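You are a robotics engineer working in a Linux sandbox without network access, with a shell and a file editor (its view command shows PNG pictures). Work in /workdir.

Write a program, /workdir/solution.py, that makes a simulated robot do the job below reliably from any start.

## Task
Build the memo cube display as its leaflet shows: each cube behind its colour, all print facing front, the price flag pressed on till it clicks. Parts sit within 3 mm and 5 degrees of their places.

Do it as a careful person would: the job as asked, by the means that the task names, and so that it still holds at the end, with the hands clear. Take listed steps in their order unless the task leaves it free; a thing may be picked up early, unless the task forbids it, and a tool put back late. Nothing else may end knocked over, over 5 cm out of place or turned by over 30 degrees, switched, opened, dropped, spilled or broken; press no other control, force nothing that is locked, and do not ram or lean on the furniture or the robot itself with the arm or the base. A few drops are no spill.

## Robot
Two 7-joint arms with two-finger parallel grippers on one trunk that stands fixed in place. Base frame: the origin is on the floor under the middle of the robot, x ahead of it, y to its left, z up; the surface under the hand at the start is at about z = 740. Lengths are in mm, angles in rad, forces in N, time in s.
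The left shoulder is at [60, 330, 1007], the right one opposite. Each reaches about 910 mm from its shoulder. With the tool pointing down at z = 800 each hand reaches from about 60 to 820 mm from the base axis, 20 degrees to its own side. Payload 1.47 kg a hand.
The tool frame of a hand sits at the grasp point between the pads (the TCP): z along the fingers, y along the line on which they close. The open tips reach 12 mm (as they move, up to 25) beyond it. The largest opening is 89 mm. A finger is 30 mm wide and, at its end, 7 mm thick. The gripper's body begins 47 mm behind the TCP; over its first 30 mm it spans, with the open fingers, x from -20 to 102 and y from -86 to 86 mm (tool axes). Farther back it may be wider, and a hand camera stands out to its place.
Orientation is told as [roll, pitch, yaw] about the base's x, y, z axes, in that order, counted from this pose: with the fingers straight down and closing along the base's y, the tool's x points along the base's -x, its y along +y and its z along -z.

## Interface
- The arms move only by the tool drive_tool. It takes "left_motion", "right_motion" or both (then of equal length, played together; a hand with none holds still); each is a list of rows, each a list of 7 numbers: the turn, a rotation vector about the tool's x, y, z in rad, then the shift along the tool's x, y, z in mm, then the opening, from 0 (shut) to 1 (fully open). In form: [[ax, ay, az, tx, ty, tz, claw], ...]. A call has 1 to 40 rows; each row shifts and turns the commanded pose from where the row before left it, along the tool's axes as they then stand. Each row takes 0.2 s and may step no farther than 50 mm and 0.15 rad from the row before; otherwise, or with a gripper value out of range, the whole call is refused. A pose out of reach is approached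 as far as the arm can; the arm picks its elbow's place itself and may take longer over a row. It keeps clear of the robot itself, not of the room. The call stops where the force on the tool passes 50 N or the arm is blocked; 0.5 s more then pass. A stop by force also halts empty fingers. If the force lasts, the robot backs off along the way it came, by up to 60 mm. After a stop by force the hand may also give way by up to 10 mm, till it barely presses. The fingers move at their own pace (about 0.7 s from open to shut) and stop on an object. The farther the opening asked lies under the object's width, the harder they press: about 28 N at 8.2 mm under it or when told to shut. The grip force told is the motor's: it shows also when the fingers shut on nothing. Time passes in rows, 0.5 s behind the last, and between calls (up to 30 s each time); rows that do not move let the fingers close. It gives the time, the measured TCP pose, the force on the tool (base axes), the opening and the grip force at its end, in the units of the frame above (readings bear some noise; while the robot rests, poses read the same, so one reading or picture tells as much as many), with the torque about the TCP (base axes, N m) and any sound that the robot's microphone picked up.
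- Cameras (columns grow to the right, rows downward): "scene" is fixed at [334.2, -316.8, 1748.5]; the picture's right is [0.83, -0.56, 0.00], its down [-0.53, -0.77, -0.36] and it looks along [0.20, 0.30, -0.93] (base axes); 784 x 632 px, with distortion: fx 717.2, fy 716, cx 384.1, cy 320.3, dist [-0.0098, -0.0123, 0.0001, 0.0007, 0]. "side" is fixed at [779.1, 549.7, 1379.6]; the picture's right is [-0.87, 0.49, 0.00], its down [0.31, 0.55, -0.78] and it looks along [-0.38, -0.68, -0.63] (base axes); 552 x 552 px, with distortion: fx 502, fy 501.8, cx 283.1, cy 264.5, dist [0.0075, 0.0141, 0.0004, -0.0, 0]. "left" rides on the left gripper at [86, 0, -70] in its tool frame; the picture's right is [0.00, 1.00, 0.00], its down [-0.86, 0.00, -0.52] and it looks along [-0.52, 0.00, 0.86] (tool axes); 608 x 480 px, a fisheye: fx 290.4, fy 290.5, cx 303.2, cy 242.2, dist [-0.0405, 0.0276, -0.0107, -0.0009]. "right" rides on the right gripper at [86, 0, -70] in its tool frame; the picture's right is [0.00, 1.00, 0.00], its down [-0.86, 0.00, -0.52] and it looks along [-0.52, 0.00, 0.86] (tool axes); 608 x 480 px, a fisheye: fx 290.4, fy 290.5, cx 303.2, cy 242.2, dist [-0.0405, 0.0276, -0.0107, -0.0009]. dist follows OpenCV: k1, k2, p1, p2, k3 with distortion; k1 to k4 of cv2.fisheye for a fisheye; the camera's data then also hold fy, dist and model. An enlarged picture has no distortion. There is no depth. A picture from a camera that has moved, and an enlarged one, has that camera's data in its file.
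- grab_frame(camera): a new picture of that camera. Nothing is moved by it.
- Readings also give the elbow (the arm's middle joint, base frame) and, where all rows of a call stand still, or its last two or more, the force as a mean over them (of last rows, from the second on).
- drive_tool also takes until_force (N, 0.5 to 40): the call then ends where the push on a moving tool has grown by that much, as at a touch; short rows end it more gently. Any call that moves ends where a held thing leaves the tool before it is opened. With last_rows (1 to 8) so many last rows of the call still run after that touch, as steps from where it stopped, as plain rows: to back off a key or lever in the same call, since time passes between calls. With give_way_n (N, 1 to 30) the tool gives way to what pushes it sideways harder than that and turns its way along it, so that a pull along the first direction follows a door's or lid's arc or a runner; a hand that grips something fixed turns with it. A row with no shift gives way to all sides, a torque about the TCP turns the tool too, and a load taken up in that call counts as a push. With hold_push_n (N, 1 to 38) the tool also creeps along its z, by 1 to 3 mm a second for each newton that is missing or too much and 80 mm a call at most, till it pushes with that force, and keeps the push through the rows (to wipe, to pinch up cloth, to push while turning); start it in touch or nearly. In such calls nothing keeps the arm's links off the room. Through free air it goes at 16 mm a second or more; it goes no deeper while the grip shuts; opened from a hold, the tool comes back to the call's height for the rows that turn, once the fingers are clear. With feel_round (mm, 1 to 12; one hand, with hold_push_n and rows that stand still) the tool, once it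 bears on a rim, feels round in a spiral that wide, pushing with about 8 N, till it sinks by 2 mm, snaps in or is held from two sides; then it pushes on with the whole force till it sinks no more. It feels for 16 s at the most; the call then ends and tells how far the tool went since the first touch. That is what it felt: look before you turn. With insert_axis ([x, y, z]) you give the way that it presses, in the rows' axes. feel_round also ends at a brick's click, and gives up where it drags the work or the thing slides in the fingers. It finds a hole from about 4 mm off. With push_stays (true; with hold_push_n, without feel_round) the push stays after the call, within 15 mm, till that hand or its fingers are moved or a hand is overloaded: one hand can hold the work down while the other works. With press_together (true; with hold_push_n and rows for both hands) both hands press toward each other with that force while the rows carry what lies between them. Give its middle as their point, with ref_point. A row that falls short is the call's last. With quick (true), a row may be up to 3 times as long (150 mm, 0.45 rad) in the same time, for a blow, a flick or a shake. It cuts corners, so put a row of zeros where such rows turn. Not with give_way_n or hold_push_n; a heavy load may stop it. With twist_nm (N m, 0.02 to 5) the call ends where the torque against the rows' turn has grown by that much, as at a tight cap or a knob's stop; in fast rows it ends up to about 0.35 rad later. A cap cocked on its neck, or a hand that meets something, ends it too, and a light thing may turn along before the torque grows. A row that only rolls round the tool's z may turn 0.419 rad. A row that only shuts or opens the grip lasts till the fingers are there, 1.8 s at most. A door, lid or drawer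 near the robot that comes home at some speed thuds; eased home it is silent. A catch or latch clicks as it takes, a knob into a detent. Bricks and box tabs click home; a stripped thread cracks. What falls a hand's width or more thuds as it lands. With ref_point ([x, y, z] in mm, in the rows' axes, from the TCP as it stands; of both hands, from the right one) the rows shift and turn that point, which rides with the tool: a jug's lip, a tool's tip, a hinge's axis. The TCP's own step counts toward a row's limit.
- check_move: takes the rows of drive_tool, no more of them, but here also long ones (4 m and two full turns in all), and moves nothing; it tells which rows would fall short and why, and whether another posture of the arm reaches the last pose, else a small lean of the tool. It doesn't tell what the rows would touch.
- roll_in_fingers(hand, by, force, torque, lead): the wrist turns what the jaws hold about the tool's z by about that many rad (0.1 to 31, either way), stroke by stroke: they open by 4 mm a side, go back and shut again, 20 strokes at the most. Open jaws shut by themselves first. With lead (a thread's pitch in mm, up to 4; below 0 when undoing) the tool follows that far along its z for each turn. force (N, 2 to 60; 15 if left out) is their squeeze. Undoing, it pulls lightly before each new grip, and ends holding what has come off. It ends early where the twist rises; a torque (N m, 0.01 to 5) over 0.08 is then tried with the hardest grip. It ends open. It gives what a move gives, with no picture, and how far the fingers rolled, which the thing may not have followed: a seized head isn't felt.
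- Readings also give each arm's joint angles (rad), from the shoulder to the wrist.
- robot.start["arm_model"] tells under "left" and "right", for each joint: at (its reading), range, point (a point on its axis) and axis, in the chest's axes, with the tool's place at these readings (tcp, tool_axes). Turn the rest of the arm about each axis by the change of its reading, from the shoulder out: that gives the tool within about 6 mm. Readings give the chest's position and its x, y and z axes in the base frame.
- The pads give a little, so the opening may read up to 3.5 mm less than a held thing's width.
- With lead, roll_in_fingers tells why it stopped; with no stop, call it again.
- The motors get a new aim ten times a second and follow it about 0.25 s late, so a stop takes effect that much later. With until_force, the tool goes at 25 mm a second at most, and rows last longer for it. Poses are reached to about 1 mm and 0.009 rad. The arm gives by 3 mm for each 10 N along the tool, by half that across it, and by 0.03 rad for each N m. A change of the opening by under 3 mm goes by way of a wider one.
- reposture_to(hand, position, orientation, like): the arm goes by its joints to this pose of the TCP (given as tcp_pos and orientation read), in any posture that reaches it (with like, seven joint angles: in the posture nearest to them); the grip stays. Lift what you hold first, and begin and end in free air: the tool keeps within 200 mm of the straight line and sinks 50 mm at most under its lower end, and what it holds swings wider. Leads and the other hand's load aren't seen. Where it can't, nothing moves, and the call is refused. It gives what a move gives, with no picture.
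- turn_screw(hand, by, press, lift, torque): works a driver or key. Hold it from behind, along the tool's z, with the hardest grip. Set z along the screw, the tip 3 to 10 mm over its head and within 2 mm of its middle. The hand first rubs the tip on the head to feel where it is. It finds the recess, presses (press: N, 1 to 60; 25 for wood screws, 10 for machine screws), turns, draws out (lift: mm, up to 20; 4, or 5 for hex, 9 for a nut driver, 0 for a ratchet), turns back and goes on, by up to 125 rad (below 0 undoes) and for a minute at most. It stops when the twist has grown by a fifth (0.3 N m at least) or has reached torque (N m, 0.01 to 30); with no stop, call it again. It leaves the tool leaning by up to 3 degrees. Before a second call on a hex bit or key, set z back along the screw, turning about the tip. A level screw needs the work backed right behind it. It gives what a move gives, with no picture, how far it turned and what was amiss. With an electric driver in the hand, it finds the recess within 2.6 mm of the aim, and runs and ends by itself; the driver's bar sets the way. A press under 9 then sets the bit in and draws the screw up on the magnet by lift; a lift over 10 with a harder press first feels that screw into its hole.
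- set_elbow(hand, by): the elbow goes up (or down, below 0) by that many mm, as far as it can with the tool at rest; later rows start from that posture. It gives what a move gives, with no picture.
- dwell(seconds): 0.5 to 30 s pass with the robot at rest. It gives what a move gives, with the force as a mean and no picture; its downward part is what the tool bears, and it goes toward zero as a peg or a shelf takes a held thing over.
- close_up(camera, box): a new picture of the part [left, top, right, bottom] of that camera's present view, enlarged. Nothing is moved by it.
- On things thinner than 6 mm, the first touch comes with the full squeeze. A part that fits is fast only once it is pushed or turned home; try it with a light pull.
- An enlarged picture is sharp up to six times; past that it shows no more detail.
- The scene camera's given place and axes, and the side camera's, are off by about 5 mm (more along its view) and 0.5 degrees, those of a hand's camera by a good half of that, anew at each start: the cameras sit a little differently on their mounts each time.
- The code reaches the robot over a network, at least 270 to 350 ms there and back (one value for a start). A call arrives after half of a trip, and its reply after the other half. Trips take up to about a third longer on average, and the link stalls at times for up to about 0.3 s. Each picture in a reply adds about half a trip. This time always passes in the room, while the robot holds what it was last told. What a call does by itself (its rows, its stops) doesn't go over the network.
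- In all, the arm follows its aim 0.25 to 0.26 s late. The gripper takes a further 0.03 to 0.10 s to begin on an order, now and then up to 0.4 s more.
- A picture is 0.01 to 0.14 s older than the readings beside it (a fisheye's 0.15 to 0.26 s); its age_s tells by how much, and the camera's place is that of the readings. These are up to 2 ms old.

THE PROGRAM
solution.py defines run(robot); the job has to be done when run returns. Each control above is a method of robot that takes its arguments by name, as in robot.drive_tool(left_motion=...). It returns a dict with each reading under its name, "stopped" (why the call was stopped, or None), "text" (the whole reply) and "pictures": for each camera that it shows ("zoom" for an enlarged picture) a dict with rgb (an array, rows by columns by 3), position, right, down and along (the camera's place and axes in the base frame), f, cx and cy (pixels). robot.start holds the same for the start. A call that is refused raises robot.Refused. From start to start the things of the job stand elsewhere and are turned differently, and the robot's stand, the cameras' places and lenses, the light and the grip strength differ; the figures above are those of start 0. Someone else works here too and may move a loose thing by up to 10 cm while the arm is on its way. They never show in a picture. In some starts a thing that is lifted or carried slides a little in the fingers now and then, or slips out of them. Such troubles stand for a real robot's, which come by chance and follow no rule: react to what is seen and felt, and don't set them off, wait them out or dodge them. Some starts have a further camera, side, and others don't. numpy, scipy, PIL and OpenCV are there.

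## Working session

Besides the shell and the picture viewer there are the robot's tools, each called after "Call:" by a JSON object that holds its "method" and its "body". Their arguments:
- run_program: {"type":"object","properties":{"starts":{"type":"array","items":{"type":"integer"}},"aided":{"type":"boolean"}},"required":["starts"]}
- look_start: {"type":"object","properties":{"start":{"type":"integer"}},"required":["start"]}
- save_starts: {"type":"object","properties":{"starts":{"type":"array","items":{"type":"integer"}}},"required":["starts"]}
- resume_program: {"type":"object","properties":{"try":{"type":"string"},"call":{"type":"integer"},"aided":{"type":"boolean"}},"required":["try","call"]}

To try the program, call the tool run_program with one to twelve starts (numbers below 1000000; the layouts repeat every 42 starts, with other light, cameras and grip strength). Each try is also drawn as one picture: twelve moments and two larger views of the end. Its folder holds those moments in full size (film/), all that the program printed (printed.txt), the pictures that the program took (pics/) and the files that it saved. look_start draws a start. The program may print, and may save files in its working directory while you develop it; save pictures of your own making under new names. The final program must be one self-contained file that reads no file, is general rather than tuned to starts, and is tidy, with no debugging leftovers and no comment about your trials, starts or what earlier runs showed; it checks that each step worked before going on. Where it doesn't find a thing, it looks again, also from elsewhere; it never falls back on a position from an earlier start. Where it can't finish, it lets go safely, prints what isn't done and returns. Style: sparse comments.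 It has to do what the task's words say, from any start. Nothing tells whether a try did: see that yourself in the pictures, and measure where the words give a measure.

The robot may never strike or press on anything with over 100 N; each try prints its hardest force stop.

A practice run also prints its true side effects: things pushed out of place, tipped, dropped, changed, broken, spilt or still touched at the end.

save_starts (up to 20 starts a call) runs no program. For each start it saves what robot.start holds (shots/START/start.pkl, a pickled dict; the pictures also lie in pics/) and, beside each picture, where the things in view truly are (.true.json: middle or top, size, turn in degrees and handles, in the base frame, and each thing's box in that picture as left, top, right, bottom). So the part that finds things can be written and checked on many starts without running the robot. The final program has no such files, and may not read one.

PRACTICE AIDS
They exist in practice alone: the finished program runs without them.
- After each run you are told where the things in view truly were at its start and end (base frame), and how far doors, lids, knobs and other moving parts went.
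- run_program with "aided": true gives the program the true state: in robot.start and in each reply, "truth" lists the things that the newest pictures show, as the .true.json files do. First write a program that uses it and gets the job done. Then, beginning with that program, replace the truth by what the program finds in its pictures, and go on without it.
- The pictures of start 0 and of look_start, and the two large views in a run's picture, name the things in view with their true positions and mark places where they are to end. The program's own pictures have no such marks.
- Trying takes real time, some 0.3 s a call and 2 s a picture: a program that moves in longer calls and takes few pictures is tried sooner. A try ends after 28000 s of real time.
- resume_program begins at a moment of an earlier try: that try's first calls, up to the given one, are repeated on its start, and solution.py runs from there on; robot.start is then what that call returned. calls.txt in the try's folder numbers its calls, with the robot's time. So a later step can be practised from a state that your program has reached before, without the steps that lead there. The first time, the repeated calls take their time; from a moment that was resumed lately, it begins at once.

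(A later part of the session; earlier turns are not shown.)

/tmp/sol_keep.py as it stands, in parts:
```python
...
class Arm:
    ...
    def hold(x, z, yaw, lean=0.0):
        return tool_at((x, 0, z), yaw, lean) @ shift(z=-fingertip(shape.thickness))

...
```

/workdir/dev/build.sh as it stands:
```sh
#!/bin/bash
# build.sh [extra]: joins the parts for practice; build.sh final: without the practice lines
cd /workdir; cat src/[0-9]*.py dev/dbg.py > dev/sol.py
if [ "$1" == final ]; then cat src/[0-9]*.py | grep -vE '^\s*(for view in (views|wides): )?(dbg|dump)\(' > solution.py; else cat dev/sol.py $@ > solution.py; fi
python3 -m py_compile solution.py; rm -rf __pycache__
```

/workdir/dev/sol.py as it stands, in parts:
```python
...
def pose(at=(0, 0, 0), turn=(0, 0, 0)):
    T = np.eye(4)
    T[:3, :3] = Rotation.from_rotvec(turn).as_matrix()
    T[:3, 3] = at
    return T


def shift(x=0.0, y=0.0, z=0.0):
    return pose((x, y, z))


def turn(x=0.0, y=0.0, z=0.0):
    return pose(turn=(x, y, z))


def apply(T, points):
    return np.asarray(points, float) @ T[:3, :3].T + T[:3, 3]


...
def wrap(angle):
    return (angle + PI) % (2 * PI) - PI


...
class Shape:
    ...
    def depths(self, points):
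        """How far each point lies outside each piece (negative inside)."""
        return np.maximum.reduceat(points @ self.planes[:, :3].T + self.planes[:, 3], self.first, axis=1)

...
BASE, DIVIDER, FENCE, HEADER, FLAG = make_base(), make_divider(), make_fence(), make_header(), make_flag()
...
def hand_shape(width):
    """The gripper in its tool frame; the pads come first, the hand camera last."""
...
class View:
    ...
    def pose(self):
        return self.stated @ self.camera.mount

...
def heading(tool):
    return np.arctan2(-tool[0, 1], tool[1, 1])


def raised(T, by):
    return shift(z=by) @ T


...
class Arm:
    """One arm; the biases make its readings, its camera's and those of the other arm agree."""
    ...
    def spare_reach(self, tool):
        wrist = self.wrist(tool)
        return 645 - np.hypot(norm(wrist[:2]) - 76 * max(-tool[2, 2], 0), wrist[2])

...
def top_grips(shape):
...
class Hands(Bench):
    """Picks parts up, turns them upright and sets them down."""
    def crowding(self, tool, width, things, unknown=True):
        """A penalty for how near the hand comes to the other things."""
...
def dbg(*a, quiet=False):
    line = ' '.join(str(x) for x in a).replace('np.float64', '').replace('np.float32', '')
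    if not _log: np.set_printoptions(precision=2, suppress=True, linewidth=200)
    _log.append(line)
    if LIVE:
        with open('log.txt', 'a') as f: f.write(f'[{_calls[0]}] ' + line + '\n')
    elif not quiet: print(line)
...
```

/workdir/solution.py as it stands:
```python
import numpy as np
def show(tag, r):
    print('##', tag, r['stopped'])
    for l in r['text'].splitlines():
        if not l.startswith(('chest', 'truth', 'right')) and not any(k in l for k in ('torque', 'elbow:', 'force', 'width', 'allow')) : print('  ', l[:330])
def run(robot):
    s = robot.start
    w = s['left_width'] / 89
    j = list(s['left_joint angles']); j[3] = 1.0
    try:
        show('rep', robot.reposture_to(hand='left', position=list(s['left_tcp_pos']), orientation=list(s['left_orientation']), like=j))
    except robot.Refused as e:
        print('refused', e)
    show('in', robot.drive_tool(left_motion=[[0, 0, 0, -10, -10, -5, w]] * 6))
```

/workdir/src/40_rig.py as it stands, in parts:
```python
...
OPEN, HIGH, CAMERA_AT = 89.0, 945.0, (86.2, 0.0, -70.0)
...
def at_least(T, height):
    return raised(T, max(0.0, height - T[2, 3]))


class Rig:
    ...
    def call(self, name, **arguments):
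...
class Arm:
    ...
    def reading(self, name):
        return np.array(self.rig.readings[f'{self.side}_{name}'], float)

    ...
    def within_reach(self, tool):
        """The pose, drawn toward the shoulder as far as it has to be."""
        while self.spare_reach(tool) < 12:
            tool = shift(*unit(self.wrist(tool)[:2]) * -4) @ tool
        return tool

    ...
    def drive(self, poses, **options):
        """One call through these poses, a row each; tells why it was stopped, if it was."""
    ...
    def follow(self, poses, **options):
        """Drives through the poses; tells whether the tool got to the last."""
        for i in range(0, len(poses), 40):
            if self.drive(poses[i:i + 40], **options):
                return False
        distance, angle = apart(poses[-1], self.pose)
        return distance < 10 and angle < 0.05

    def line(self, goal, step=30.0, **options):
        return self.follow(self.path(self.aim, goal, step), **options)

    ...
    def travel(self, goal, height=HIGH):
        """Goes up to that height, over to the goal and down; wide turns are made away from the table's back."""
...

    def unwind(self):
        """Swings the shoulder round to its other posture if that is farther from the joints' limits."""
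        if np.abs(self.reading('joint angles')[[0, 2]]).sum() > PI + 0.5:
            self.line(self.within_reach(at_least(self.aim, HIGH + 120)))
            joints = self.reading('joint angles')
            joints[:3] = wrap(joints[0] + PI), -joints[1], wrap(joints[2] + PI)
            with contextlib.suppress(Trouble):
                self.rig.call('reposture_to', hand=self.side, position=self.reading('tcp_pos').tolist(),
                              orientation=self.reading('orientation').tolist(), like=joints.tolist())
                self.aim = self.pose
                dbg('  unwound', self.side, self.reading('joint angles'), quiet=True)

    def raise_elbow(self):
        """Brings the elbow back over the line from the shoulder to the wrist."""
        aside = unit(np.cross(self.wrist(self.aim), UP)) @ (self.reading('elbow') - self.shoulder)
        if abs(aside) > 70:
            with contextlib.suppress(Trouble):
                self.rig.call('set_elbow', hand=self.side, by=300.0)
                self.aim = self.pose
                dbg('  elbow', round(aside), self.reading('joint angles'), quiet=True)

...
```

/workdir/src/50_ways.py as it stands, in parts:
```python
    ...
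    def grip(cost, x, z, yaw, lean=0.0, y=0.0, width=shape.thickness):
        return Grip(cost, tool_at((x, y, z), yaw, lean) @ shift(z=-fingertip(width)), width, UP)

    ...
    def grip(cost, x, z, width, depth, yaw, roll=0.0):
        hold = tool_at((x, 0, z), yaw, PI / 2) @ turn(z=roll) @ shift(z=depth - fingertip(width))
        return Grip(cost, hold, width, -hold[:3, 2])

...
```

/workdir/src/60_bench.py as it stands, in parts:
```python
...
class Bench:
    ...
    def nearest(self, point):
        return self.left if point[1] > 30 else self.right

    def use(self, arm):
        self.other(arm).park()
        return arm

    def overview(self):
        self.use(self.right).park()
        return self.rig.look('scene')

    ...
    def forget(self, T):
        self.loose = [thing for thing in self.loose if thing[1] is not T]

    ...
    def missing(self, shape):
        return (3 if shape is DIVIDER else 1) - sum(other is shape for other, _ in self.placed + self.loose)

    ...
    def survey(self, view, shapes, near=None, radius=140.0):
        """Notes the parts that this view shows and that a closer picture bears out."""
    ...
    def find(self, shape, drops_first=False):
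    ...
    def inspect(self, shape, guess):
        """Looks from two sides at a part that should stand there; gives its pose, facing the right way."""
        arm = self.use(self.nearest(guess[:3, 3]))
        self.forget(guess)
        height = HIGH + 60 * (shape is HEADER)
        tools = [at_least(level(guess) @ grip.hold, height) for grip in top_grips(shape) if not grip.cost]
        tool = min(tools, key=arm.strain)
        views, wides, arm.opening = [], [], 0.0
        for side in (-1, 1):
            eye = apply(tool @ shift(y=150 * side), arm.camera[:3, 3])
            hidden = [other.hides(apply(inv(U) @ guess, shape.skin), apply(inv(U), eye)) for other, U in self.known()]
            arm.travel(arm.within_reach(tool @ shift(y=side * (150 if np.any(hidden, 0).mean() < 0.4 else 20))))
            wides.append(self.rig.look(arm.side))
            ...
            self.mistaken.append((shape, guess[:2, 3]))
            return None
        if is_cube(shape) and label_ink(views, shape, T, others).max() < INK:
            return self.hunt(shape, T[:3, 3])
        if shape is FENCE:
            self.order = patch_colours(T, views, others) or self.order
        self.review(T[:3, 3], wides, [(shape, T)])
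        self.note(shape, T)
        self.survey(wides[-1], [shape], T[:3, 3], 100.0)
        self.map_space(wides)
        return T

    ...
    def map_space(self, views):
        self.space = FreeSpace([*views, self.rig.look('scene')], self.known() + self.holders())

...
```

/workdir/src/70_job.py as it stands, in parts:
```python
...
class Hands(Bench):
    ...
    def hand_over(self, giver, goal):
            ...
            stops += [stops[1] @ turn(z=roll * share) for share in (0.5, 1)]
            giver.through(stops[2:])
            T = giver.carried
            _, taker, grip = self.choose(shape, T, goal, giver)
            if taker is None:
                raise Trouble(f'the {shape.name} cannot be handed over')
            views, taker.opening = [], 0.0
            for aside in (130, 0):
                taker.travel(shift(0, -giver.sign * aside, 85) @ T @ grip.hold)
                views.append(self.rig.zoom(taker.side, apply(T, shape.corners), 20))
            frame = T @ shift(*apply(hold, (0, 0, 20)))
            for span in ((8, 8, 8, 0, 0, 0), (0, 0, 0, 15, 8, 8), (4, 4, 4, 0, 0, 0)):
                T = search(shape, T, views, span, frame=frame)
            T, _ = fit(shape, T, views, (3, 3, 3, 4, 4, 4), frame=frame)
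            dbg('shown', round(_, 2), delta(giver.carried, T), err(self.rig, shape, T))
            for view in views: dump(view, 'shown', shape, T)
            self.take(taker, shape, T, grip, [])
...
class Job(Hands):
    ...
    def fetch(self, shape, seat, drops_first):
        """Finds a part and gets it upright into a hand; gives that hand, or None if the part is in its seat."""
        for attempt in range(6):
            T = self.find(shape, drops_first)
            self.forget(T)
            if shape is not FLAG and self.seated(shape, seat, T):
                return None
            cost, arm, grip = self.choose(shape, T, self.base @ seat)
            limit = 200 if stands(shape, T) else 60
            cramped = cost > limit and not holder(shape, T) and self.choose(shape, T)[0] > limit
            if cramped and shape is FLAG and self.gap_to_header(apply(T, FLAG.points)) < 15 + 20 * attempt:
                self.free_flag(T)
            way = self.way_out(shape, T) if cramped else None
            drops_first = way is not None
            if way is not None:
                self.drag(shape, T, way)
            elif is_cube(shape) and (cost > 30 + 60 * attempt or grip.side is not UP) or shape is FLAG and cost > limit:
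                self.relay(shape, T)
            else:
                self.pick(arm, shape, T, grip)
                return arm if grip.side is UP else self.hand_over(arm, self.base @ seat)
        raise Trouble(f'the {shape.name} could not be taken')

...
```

```bash
cd /workdir && dev/build.sh >/dev/null && cd dev && cat > t41.py <<'E'
from sol import *
import types
class A: pass
def arm(sign):
    a=Arm.__new__(Arm); a.sign=sign; a.shoulder=np.array([60,330*sign,1007.]); return a
R=arm(-1)
h=Hands.__new__(Hands)
for name,(fx,fy,yaw,hx,hy) in {'200':(576,-323,-180,576,-369),'198':(564,-301,158,547,-343),'206':(549,-422,-151,571,-462),'197':(616,-285,-168,626,-330)}.items():
    T=pose((fx,fy,746),(0,0,np.radians(yaw)))
    for tilt in (-0.035,0.035):
        H=pose((hx,hy,746),(0,0,np.radians(yaw)))@turn(tilt)
        H[:3,3]-= (apply(H,HEADER.middle)-(hx,hy,0))*(1,1,0)
        out=[]
        for g in top_grips(FENCE):
            tool=T@g.hold
            c=h.crowding(tool,13,[(HEADER,H)],False)
            hand=hand_shape(13); gap=hand.depths(apply(inv(tool)@H,HEADER.points)).min()
            out.append((round(g.cost+c),round(gap,1),g.hold[:3,3].round().tolist(),round(heading(g.hold),1),round(float(np.arccos(-g.hold[2,2])),1),round(R.spare_reach(raised(tool,50)))))
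        print(name,tilt); [print('   ',o) for o in sorted(out)[:5]]
E
python3 t41.py | sed 's/np.float64//g'; grep -A0 "options" ../runs/028_start158/log.txt | sed -n '4,7p' | cut -c1-200; grep -A12 "^\[159\] options" ../runs/028_start158/log.txt | cut -c1-150;  grep -B3 -A10 "^\[19[0-9]\] options" ../runs/028_start158/log.txt | cut -c1-150 | head -30
```

```text
200 -0.035
    (7, (5.8), [-109.0, 0.0, 36.0], (3.1), 0.4, -8)
    (7, (5.8), [109.0, 0.0, 36.0], (-0.0), 0.4, 398)
    (8, (4.0), [-111.0, 0.0, 37.0], (3.1), 0.3, 14)
    (8, (8.7), [-116.0, 0.0, 37.0], (3.1), 0.3, 9)
    (8, (8.7), [116.0, 0.0, 37.0], (-0.0), 0.3, 383)
200 0.035
    (7, (5.7), [-109.0, 0.0, 36.0], (3.1), 0.4, -8)
    (7, (5.7), [109.0, 0.0, 36.0], (-0.0), 0.4, 398)
    (8, (4.0), [-111.0, 0.0, 37.0], (3.1), 0.3, 14)
    (8, (4.0), [111.0, 0.0, 37.0], (-0.0), 0.3, 379)
    (8, (8.7), [-116.0, 0.0, 37.0], (3.1), 0.3, 9)
198 -0.035
    (7, (5.8), [-109.0, 0.0, 36.0], (3.1), 0.4, 17)
    (7, (5.8), [109.0, 0.0, 36.0], (-0.0), 0.4, 378)
    (8, (4.0), [-111.0, 0.0, 37.0], (3.1), 0.3, 38)
    (8, (8.6), [116.0, 0.0, 37.0], (-0.0), 0.3, 367)
    (8, (8.7), [-116.0, 0.0, 37.0], (3.1), 0.3, 34)
198 0.035
    (7, (5.7), [109.0, 0.0, 36.0], (-0.0), 0.4, 378)
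    (7, (5.8), [-109.0, 0.0, 36.0], (3.1), 0.4, 17)
    (8, (3.9), [111.0, 0.0, 37.0], (-0.0), 0.3, 364)
    (8, (4.0), [-111.0, 0.0, 37.0], (3.1), 0.3, 38)
    (8, (8.6), [116.0, 0.0, 37.0], (-0.0), 0.3, 367)
206 -0.035
    (7, (5.6), [109.0, 0.0, 36.0], (-0.0), 0.4, 346)
    (7, (5.9), [-109.0, 0.0, 36.0], (3.1), 0.4, 44)
    (8, (4.1), [-111.0, 0.0, 37.0], (3.1), 0.3, 64)
    (8, (8.5), [116.0, 0.0, 37.0], (-0.0), 0.3, 339)
    (8, (8.8), [-116.0, 0.0, 37.0], (3.1), 0.3, 60)
206 0.035
    (7, (5.6), [109.0, 0.0, 36.0], (-0.0), 0.4, 346)
    (7, (5.9), [-109.0, 0.0, 36.0], (3.1), 0.4, 44)
    (8, (3.8), [111.0, 0.0, 37.0], (-0.0), 0.3, 337)
    (8, (4.1), [-111.0, 0.0, 37.0], (3.1), 0.3, 64)
    (8, (8.5), [116.0, 0.0, 37.0], (-0.0), 0.3, 339)
197 -0.035
    (7, (5.4), [-109.0, 0.0, 36.0], (3.1), 0.4, -48)
    (7, (6.2), [109.0, 0.0, 36.0], (-0.0), 0.4, 355)
    (8, (4.4), [111.0, 0.0, 37.0], (-0.0), 0.3, 336)
    (8, (8.2), [-116.0, 0.0, 37.0], (3.1), 0.3, -31)
    (8, (8.6), [-111.0, 0.0, 35.0], (3.1), 0.5, -75)
197 0.035
    (7, (5.3), [-109.0, 0.0, 36.0], (3.1), 0.4, -48)
    (7, (6.1), [109.0, 0.0, 36.0], (-0.0), 0.4, 355)
    (8, (4.4), [111.0, 0.0, 37.0], (-0.0), 0.3, 336)
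    (8, (8.2), [-116.0, 0.0, 37.0], (3.1), 0.3, -31)
    (8, (8.5), [-111.0, 0.0, 35.0], (3.1), 0.5, -75)
--
[124] options [((0.3), 'l', [0.0, 0.0, 39.0], (3.0)), ((1.0), 'r', [0.0, 0.0, 39.0], (3.0)), ((1.3), 'r', [0.0, 0.0, 39.0], (3.0))]
--
[159] options [((178.4), 'r', [114.0, 0.0, 37.0], (3.0)), ((191.4), 'r', [111.0, 0.0, 37.0], (3.0)), ((201.9), 'r', [116.0, 0.0, 37.0], (3.0))]
[159] options [((178.4), 'r', [114.0, 0.0, 37.0], (3.0)), ((191.4), 'r', [111.0, 0.0, 37.0], (3.0)), ((201.9), 'r', [116.0, 0.0, 37.0], (3.0))]
[160]   at r [ 462. -324.  868.] 0.03 [-0.89 -0.29  0.93  2.59  0.43  0.57 -0.3 ]
[161] check 0.98 [ 0.7  -0.62  0.01] [-0.    0.    0.07]
[163]   settle [-2.26  0.18 -1.67] [6.1 0.5 2.9]
[164]   settle [-1.78  0.59 -1.7 ] [ 3.1  6.5 -4.7]
[165]   settle [-1.82  0.23 -1.58] [ 5.1  3.5 -4.3]
[166] TROUBLE the right hand met something
[169]   elbow -91 [-0.69 -0.35  0.71  2.56  0.37  0.69 -0.27]
[170]   at r [ 300. -520. 1080.] -2.71 [-0.44 -0.59 -0.17  2.24 -0.09  1.49 -2.51]
[170] ==== fence 296
[172] survey scene fence 0.76 0.94 err [-0.2, -0.0, -0.0] -180 tilt 0
[173]   at r [ 547. -173.  945.] 0.32 [-0.43  0.22  0.8   1.91 -0.17  1.08  0.43]
[176]   at r [ 548. -343.  945.] 0.0 [-0.65  0.09  0.64  2.01 -0.06  1.05  0.01]
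[193] inspect fence 0.9 err [0.2, -0.4, 0.8] 0 tilt 0
[193] patches (0, 1, 2, 3) [[0.31, 1.15, 0.74, 0.92], [0.67, 0.18, 0.26, 0.63], [0.12, 0.72, 0.31, 0.68], [0.8, 1.04, 0.86, 0.28]]
[193]   neighbour header 0.78 err [0.6, 0.2, 1.2] 0 tilt 4
[194] options [((221.1), 'r', [114.0, -0.0, 37.0], (3.0)), ((223.5), 'r', [114.0, 0.0, 37.0], (3.0)), ((230.7), 'r', [28.0, 0.0, 39.0], (3.0))]
[195]   at r [ 462. -320.  869.] -3.1 [ 0.08 -0.19 -0.04  2.63 -0.09  0.51 -3.05]
[196] check 0.7 [ 0.18  0.52 -0.07] [-0.03 -0.05 -0.22]
[198]   settle [ 1.96  0.01 -0.4 ] [-3.5  1.3  4.6]
[199]   settle [-0.11 -1.03  0.61] [-3.5 -0.8 -4.4]
[200]   settle [ 0.05 -1.03  0.1 ] [-3.5  1.2 -4.4]
[203] check 0.61 [ 0.19 -0.11 -0.08] [-0.01  0.03  0.16]
[204] grip 2.8 25.0 [ 0.4 -0.5  0.7] [-0.04  0.9  -0.06] [0.23 0.33 0.17]
[205] carry 886
[206]   at r [291. -34. 854.] -2.31 [ 0.45 -0.26  0.54  2.69  0.02  0.52 -2.44]
[206] post 1.2 [337. 221. 991.] -1.31 34
```

```bash
cd /workdir && for f in runs/0{22,24,26,27,28,29,30,32,33,34,35,36,37}_*/log.txt; do awk -v f=$f '/====/{s=$3} /through/{t=1} /\] options/{ if (t && s=="header") {o=$0; n=NR; p=1}; t=0 } p && /  at /{a=$0; k++; if (k==2) {print f, substr(o,1,150); print "      " a; p=0; k=0}}' $f; done 2>/dev/null | sed 's/runs.//; s/log.txt//' | cut -c1-190 | tail -32
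```

```text
035_start189/ [522] options [((7.0), 'l', [-7.0, 0.0, 113.0], (3.0)), ((7.0), 'l', [-7.0, 0.0, 113.0], (3.0)), ((11.0), 'l', [-30.0, 0.0, 109.0], (3.0))]
      [526]   at l [ 524.   19. 1105.] 0.6 [ 0.37  0.83  0.61  0.43 -0.26  2.17  0.72]
035_start193/ [619] options [((6.0), 'r', [-7.0, 0.0, 113.0], (3.0)), ((6.0), 'r', [-7.0, 0.0, 113.0], (3.0)), ((9.0), 'r', [-11.0, 0.0, 114.0], (3.0))]
      [624]   at r [ 380.  -22. 1104.] -2.26 [ 0.23 -0.34  0.54  2.   -0.04  1.21 -2.36]
035_start195/ [630] options [((7.0), 'l', [-7.0, 0.0, 113.0], (3.0)), ((7.0), 'l', [-7.0, 0.0, 113.0], (3.0)), ((11.0), 'l', [-30.0, 0.0, 109.0], (3.0))]
      [634]   at l [ 521.   22. 1104.] 0.57 [ 0.3   0.74  0.58  0.62 -0.19  2.08  0.72]
036_start149/ [665] options [((7.0), 'l', [-7.0, 0.0, 113.0], (3.0)), ((7.0), 'l', [-7.0, 0.0, 113.0], (3.0)), ((10.0), 'l', [-11.0, 0.0, 114.0], (3.0))]
      [668]   at l [ 378.   21. 1105.] -2.24 [ 0.3  -0.32  0.49  2.01 -0.07  1.2  -2.33]
036_start152/ [546] options [((7.0), 'l', [-7.0, 0.0, 113.0], (3.0)), ((7.0), 'l', [-7.0, 0.0, 113.0], (3.0)), ((11.0), 'l', [-30.0, 0.0, 109.0], (3.0))]
      [550]   at l [ 524.   19. 1106.] 0.61 [ 0.34  0.83  0.68  0.44 -0.31  2.17  0.74]
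037_start149/ [611] options [((0.1), 'r', [0.0, 0.0, 109.0], (3.0)), ((0.9), 'r', [0.0, 0.0, 109.0], (3.0)), ((3.1), 'r', [4.0, 0.0, 111.0], (3.0))]
      [621]   at r [544. -36. 909.] -1.04 [-0.08  0.48  0.74  1.71 -0.35  1.1  -0.88]
037_start151/ [626] options [((0.0), 'r', [65.0, -24.0, 132.0], 20), ((1.0), 'l', [65.0, -24.0, 132.0], 20)]
      [638]   at r [ 450. -120. 1060.] 0.59 [-0.2  -0.17  0.64  1.92  0.1   1.35  0.41]
037_start151/ [640] options [((7.0), 'l', [-7.0, 0.0, 113.0], (3.0)), ((10.0), 'l', [-11.0, 0.0, 114.0], (3.0)), ((11.0), 'l', [-30.0, 0.0, 109.0], (3.0))]
      [644]   at l [ 378.   23. 1106.] -2.26 [ 0.08 -0.37  0.67  2.    0.02  1.2  -2.41]
037_start154/ [954] options [((0.1), 'r', [0.0, 0.0, 109.0], (3.0)), ((0.1), 'r', [0.0, 0.0, 109.0], (3.0)), ((3.1), 'r', [4.0, 0.0, 111.0], (3.0))]
      [963]   at r [436. -47. 910.] 2.09 [-0.12  0.09  0.78  2.14 -0.08  0.93  2.07]
037_start156/ [581] options [((0.0), 'r', [0.0, 0.0, 109.0], (3.0)), ((2.7), 'r', [0.0, 0.0, 109.0], (3.0)), ((3.0), 'r', [4.0, 0.0, 111.0], (3.0))]
      [591]   at r [ 536. -115.  909.] 0.25 [-0.28  0.31  0.76  1.93 -0.24  0.99  0.38]
037_start157/ [624] options []
      [631]   at r [ 637. -171. 1008.] -2.45 [ 0.05  0.39  0.3   1.45 -0.18  1.26 -2.35]
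037_start157/ [730] options [((7.0), 'l', [-7.0, 0.0, 113.0], (3.0)), ((7.0), 'l', [-7.0, 0.0, 113.0], (3.0)), ((11.0), 'l', [-30.0, 0.0, 109.0], (3.0))]
      [734]   at l [ 521.   23. 1103.] 0.62 [ 0.29  0.82  0.77  0.5  -0.35  2.15  0.76]
037_start194/ [1430] options [((0.0), 'r', [65.0, 24.0, 132.0], 20), ((1.0), 'l', [65.0, 24.0, 132.0], 20)]
      [1442]   at r [ 450. -120. 1060.] 0.47 [ 0.72 -0.13 -0.21  1.92 -0.03  1.36  0.52]
037_start194/ [1444] options [((7.0), 'l', [-7.0, 0.0, 113.0], (3.0)), ((7.0), 'l', [-7.0, 0.0, 113.0], (3.0)), ((11.0), 'l', [-30.0, 0.0, 109.0], (3.0))]
      [1448]   at l [ 523.   21. 1105.] 0.62 [ 0.32  0.85  0.82  0.45 -0.42  2.18  0.76]
037_start194/ [1549] options [((0.0), 'r', [65.0, 24.0, 132.0], 20), ((1.0), 'l', [65.0, 24.0, 132.0], 20)]
      [1552]   at r [488. 141. 850.] 2.48 [-1.55 -1.31  1.65  1.33  1.29  1.56  1.92]
037_start194/ [1565] options [((7.0), 'l', [-7.0, 0.0, 113.0], (3.0)), ((7.0), 'l', [-7.0, 0.0, 113.0], (3.0)), ((11.0), 'l', [-30.0, 0.0, 109.0], (3.0))]
      [1569]   at l [ 524.   24. 1104.] 0.58 [ 0.34  0.78  0.56  0.53 -0.21  2.12  0.7 ]
```

```bash
cd /workdir && cp -r src src_old12 && python3 - <<'E'
def sub(f, a, b):
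    s = open(f).read(); assert s.count(a) == 1, (f, a, s.count(a)); open(f, 'w').write(s.replace(a, b))
B, J, W, R = 'src/60_bench.py', 'src/70_job.py', 'src/50_ways.py', 'src/40_rig.py'
s = open(R).read()
a, b = s.index('    def unwind(self):'), s.index('    def raise_elbow(self):')
s = s[:a] + '''    def unwind(self):
        """Changes to another posture where the elbow has snapped through or the shoulder nears its limits."""
        joints = self.reading('joint angles')
        if joints[3] < 0.33:
            joints[3] = 1.0
            self.reposture(joints)
        if np.abs(self.reading('joint angles')[[0, 2]]).sum() > PI + 0.5:
            self.line(self.within_reach(at_least(self.aim, HIGH + 120)))
            joints = self.reading('joint angles')
            joints[:3] = wrap(joints[0] + PI), -joints[1], wrap(joints[2] + PI)
            self.reposture(joints)

    def reposture(self, joints):
        with contextlib.suppress(Trouble):
            self.rig.call('reposture_to', hand=self.side, position=self.reading('tcp_pos').tolist(),
                          orientation=self.reading('orientation').tolist(), like=joints.tolist())
            self.aim = self.pose
            dbg('  unwound', self.side, self.reading('joint angles'), quiet=True)

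''' + s[b:]
open(R, 'w').write(s)
sub(R, """            if self.drive(poses[i:i + 40], **options):
                return False
""", """            if i and not np.allclose(self.aim, poses[i - 1]) or self.drive(poses[i:i + 40], **options):
                return False
""")
sub(J, "taker.travel(shift(0, -giver.sign * aside, 85) @ T @ grip.hold)", "taker.travel(taker.within_reach(shift(0, -giver.sign * aside, 85) @ T @ grip.hold))")
sub(B, """        arm = self.use(self.nearest(guess[:3, 3]))
        self.forget(guess)
""", """        # The hand leans far out at the fence's end, into room that the arm will hide from the scene camera.
        before = [self.overview()] if shape is FENCE else []
        arm = self.use(self.nearest(guess[:3, 3]))
        self.forget(guess)
""")
sub(B, """        self.survey(wides[-1], [shape], T[:3, 3], 100.0)
        self.map_space(wides)
""", """        self.survey(wides[-1], [shape], T[:3, 3], 100.0)
        self.map_space(wides + before)
""")
E
grep -n "follow(\|hold_push_n" src/*.py | cut -c1-170; sed -n '/class Camera/,/def inside/p' src/20_view.py | head -90
```

```text
src/40_rig.py:165:        elif stopped or 'hold_push_n' in options:
src/40_rig.py:191:    def follow(self, poses, **options):
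src/40_rig.py:200:        return self.follow(self.path(self.aim, goal, step), **options)
src/40_rig.py:205:        if not self.follow(sum(legs, []) + stops[-1:]):
src/40_rig.py:232:            if self.follow(poses + [goal]):
src/40_rig.py:276:        self.follow(self.path(self.aim, goal, 15.0) + [goal])
src/70_job.py:175:        arm.line(shift(*way) @ arm.aim, 3.1, hold_push_n=5)
src/70_job.py:277:                arm.follow([at_least(arm.aim, start[2, 3]), start, start])
class Camera:
    """What a camera's pictures share: the lens, the correction of its place and how the wood looks."""

    def __init__(self, name, picture):
        self.name, self.lens, self.mount = name, picture, np.eye(4)
        view = View(picture, self)
        table = grid(range(300, 760, 12), range(-460, 300, 12), [TABLE]).reshape(-1, 3)
        self.wood = np.median(np.log(sample(view.smooth(1), view.project(table[view.sees(table)])) + 4), axis=0)


class View:
    def __init__(self, picture, camera):
        self.camera = camera
        self.rgb = np.asarray(picture['rgb'])
        self.height, self.width = self.rgb.shape[:2]
        self.stated = np.eye(4)
        axes = np.column_stack([picture['right'], picture['down'], picture['along']])
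        self.stated[:3, :3] = Rotation.from_matrix(axes).as_matrix()
        self.stated[:3, 3] = picture['position']
        self.focal = np.array([picture['f'], picture.get('fy', picture['f'])], float)
        self.centre = np.array([picture['cx'], picture['cy']], float)
        self.model, self.dist = picture.get('model'), np.array(picture.get('dist', ()), float)
        self.blockers = []
        self._smooth = {}

    @property
    def pose(self):
        return self.stated @ self.camera.mount

    @property
    def eye(self):
        return self.pose[:3, 3]

    def pixels(self, local):
        side = np.maximum(norm(local[..., :2]), 1e-9)[..., None]
        if self.model == 'fisheye':
            angle = np.arctan2(side, local[..., 2:])
            flat = local[..., :2] / side * angle * np.polyval([*self.dist[::-1], 1], np.minimum(angle, 1.4) ** 2)
        else:
            flat = local[..., :2] / np.maximum(local[..., 2:], 1e-3)
            if self.model:
                r2 = np.minimum((flat ** 2).sum(-1, keepdims=True), 1.5)
                flat = flat * (1 + self.dist[0] * r2 + self.dist[1] * r2 ** 2)
        return flat * self.focal + self.centre

    def project(self, points):
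        return self.pixels(apply(inv(self.pose), points))

    def rays(self, pixels):
        flat = (np.asarray(pixels, float) - self.centre) / self.focal
        size = np.maximum(norm(flat), 1e-9)[..., None]
        ideal = size.copy()
        if self.model:
            terms = [*self.dist[::-1], 1] if self.model == 'fisheye' else [self.dist[1], self.dist[0], 1]
            for _ in range(5):
                ideal = size / np.polyval(terms, np.minimum(ideal, 1.4) ** 2)
        angle = ideal if self.model == 'fisheye' else np.arctan(ideal)
        return np.concatenate([flat / size * np.sin(angle), np.cos(angle)], -1) @ self.pose[:3, :3].T

    def on_level(self, pixels, z):
        rays = self.rays(pixels)
        return self.eye + rays * ((z - self.eye[2]) / np.minimum(rays[..., 2], -1e-3))[..., None]

    def inside(self, pixels, margin=3):
```

```bash
cd /workdir && python3 - <<'E'
def sub(f, a, b):
    s = open(f).read(); assert s.count(a) == 1, (f, a, s.count(a)); open(f, 'w').write(s.replace(a, b))
B, J, W, R = 'src/60_bench.py', 'src/70_job.py', 'src/50_ways.py', 'src/40_rig.py'
sub(J, """            T = self.find(shape, drops_first)
            self.forget(T)
""", """            T = self.find(shape, drops_first)
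            if shape is FENCE and self.missing(HEADER):
                self.find(HEADER)
                continue
            self.forget(T)
""")
E
dev/build.sh final; cp solution.py out/final_041.py; diff out/final_038.py solution.py | grep -c '^[<>]'
```

```text
28
```

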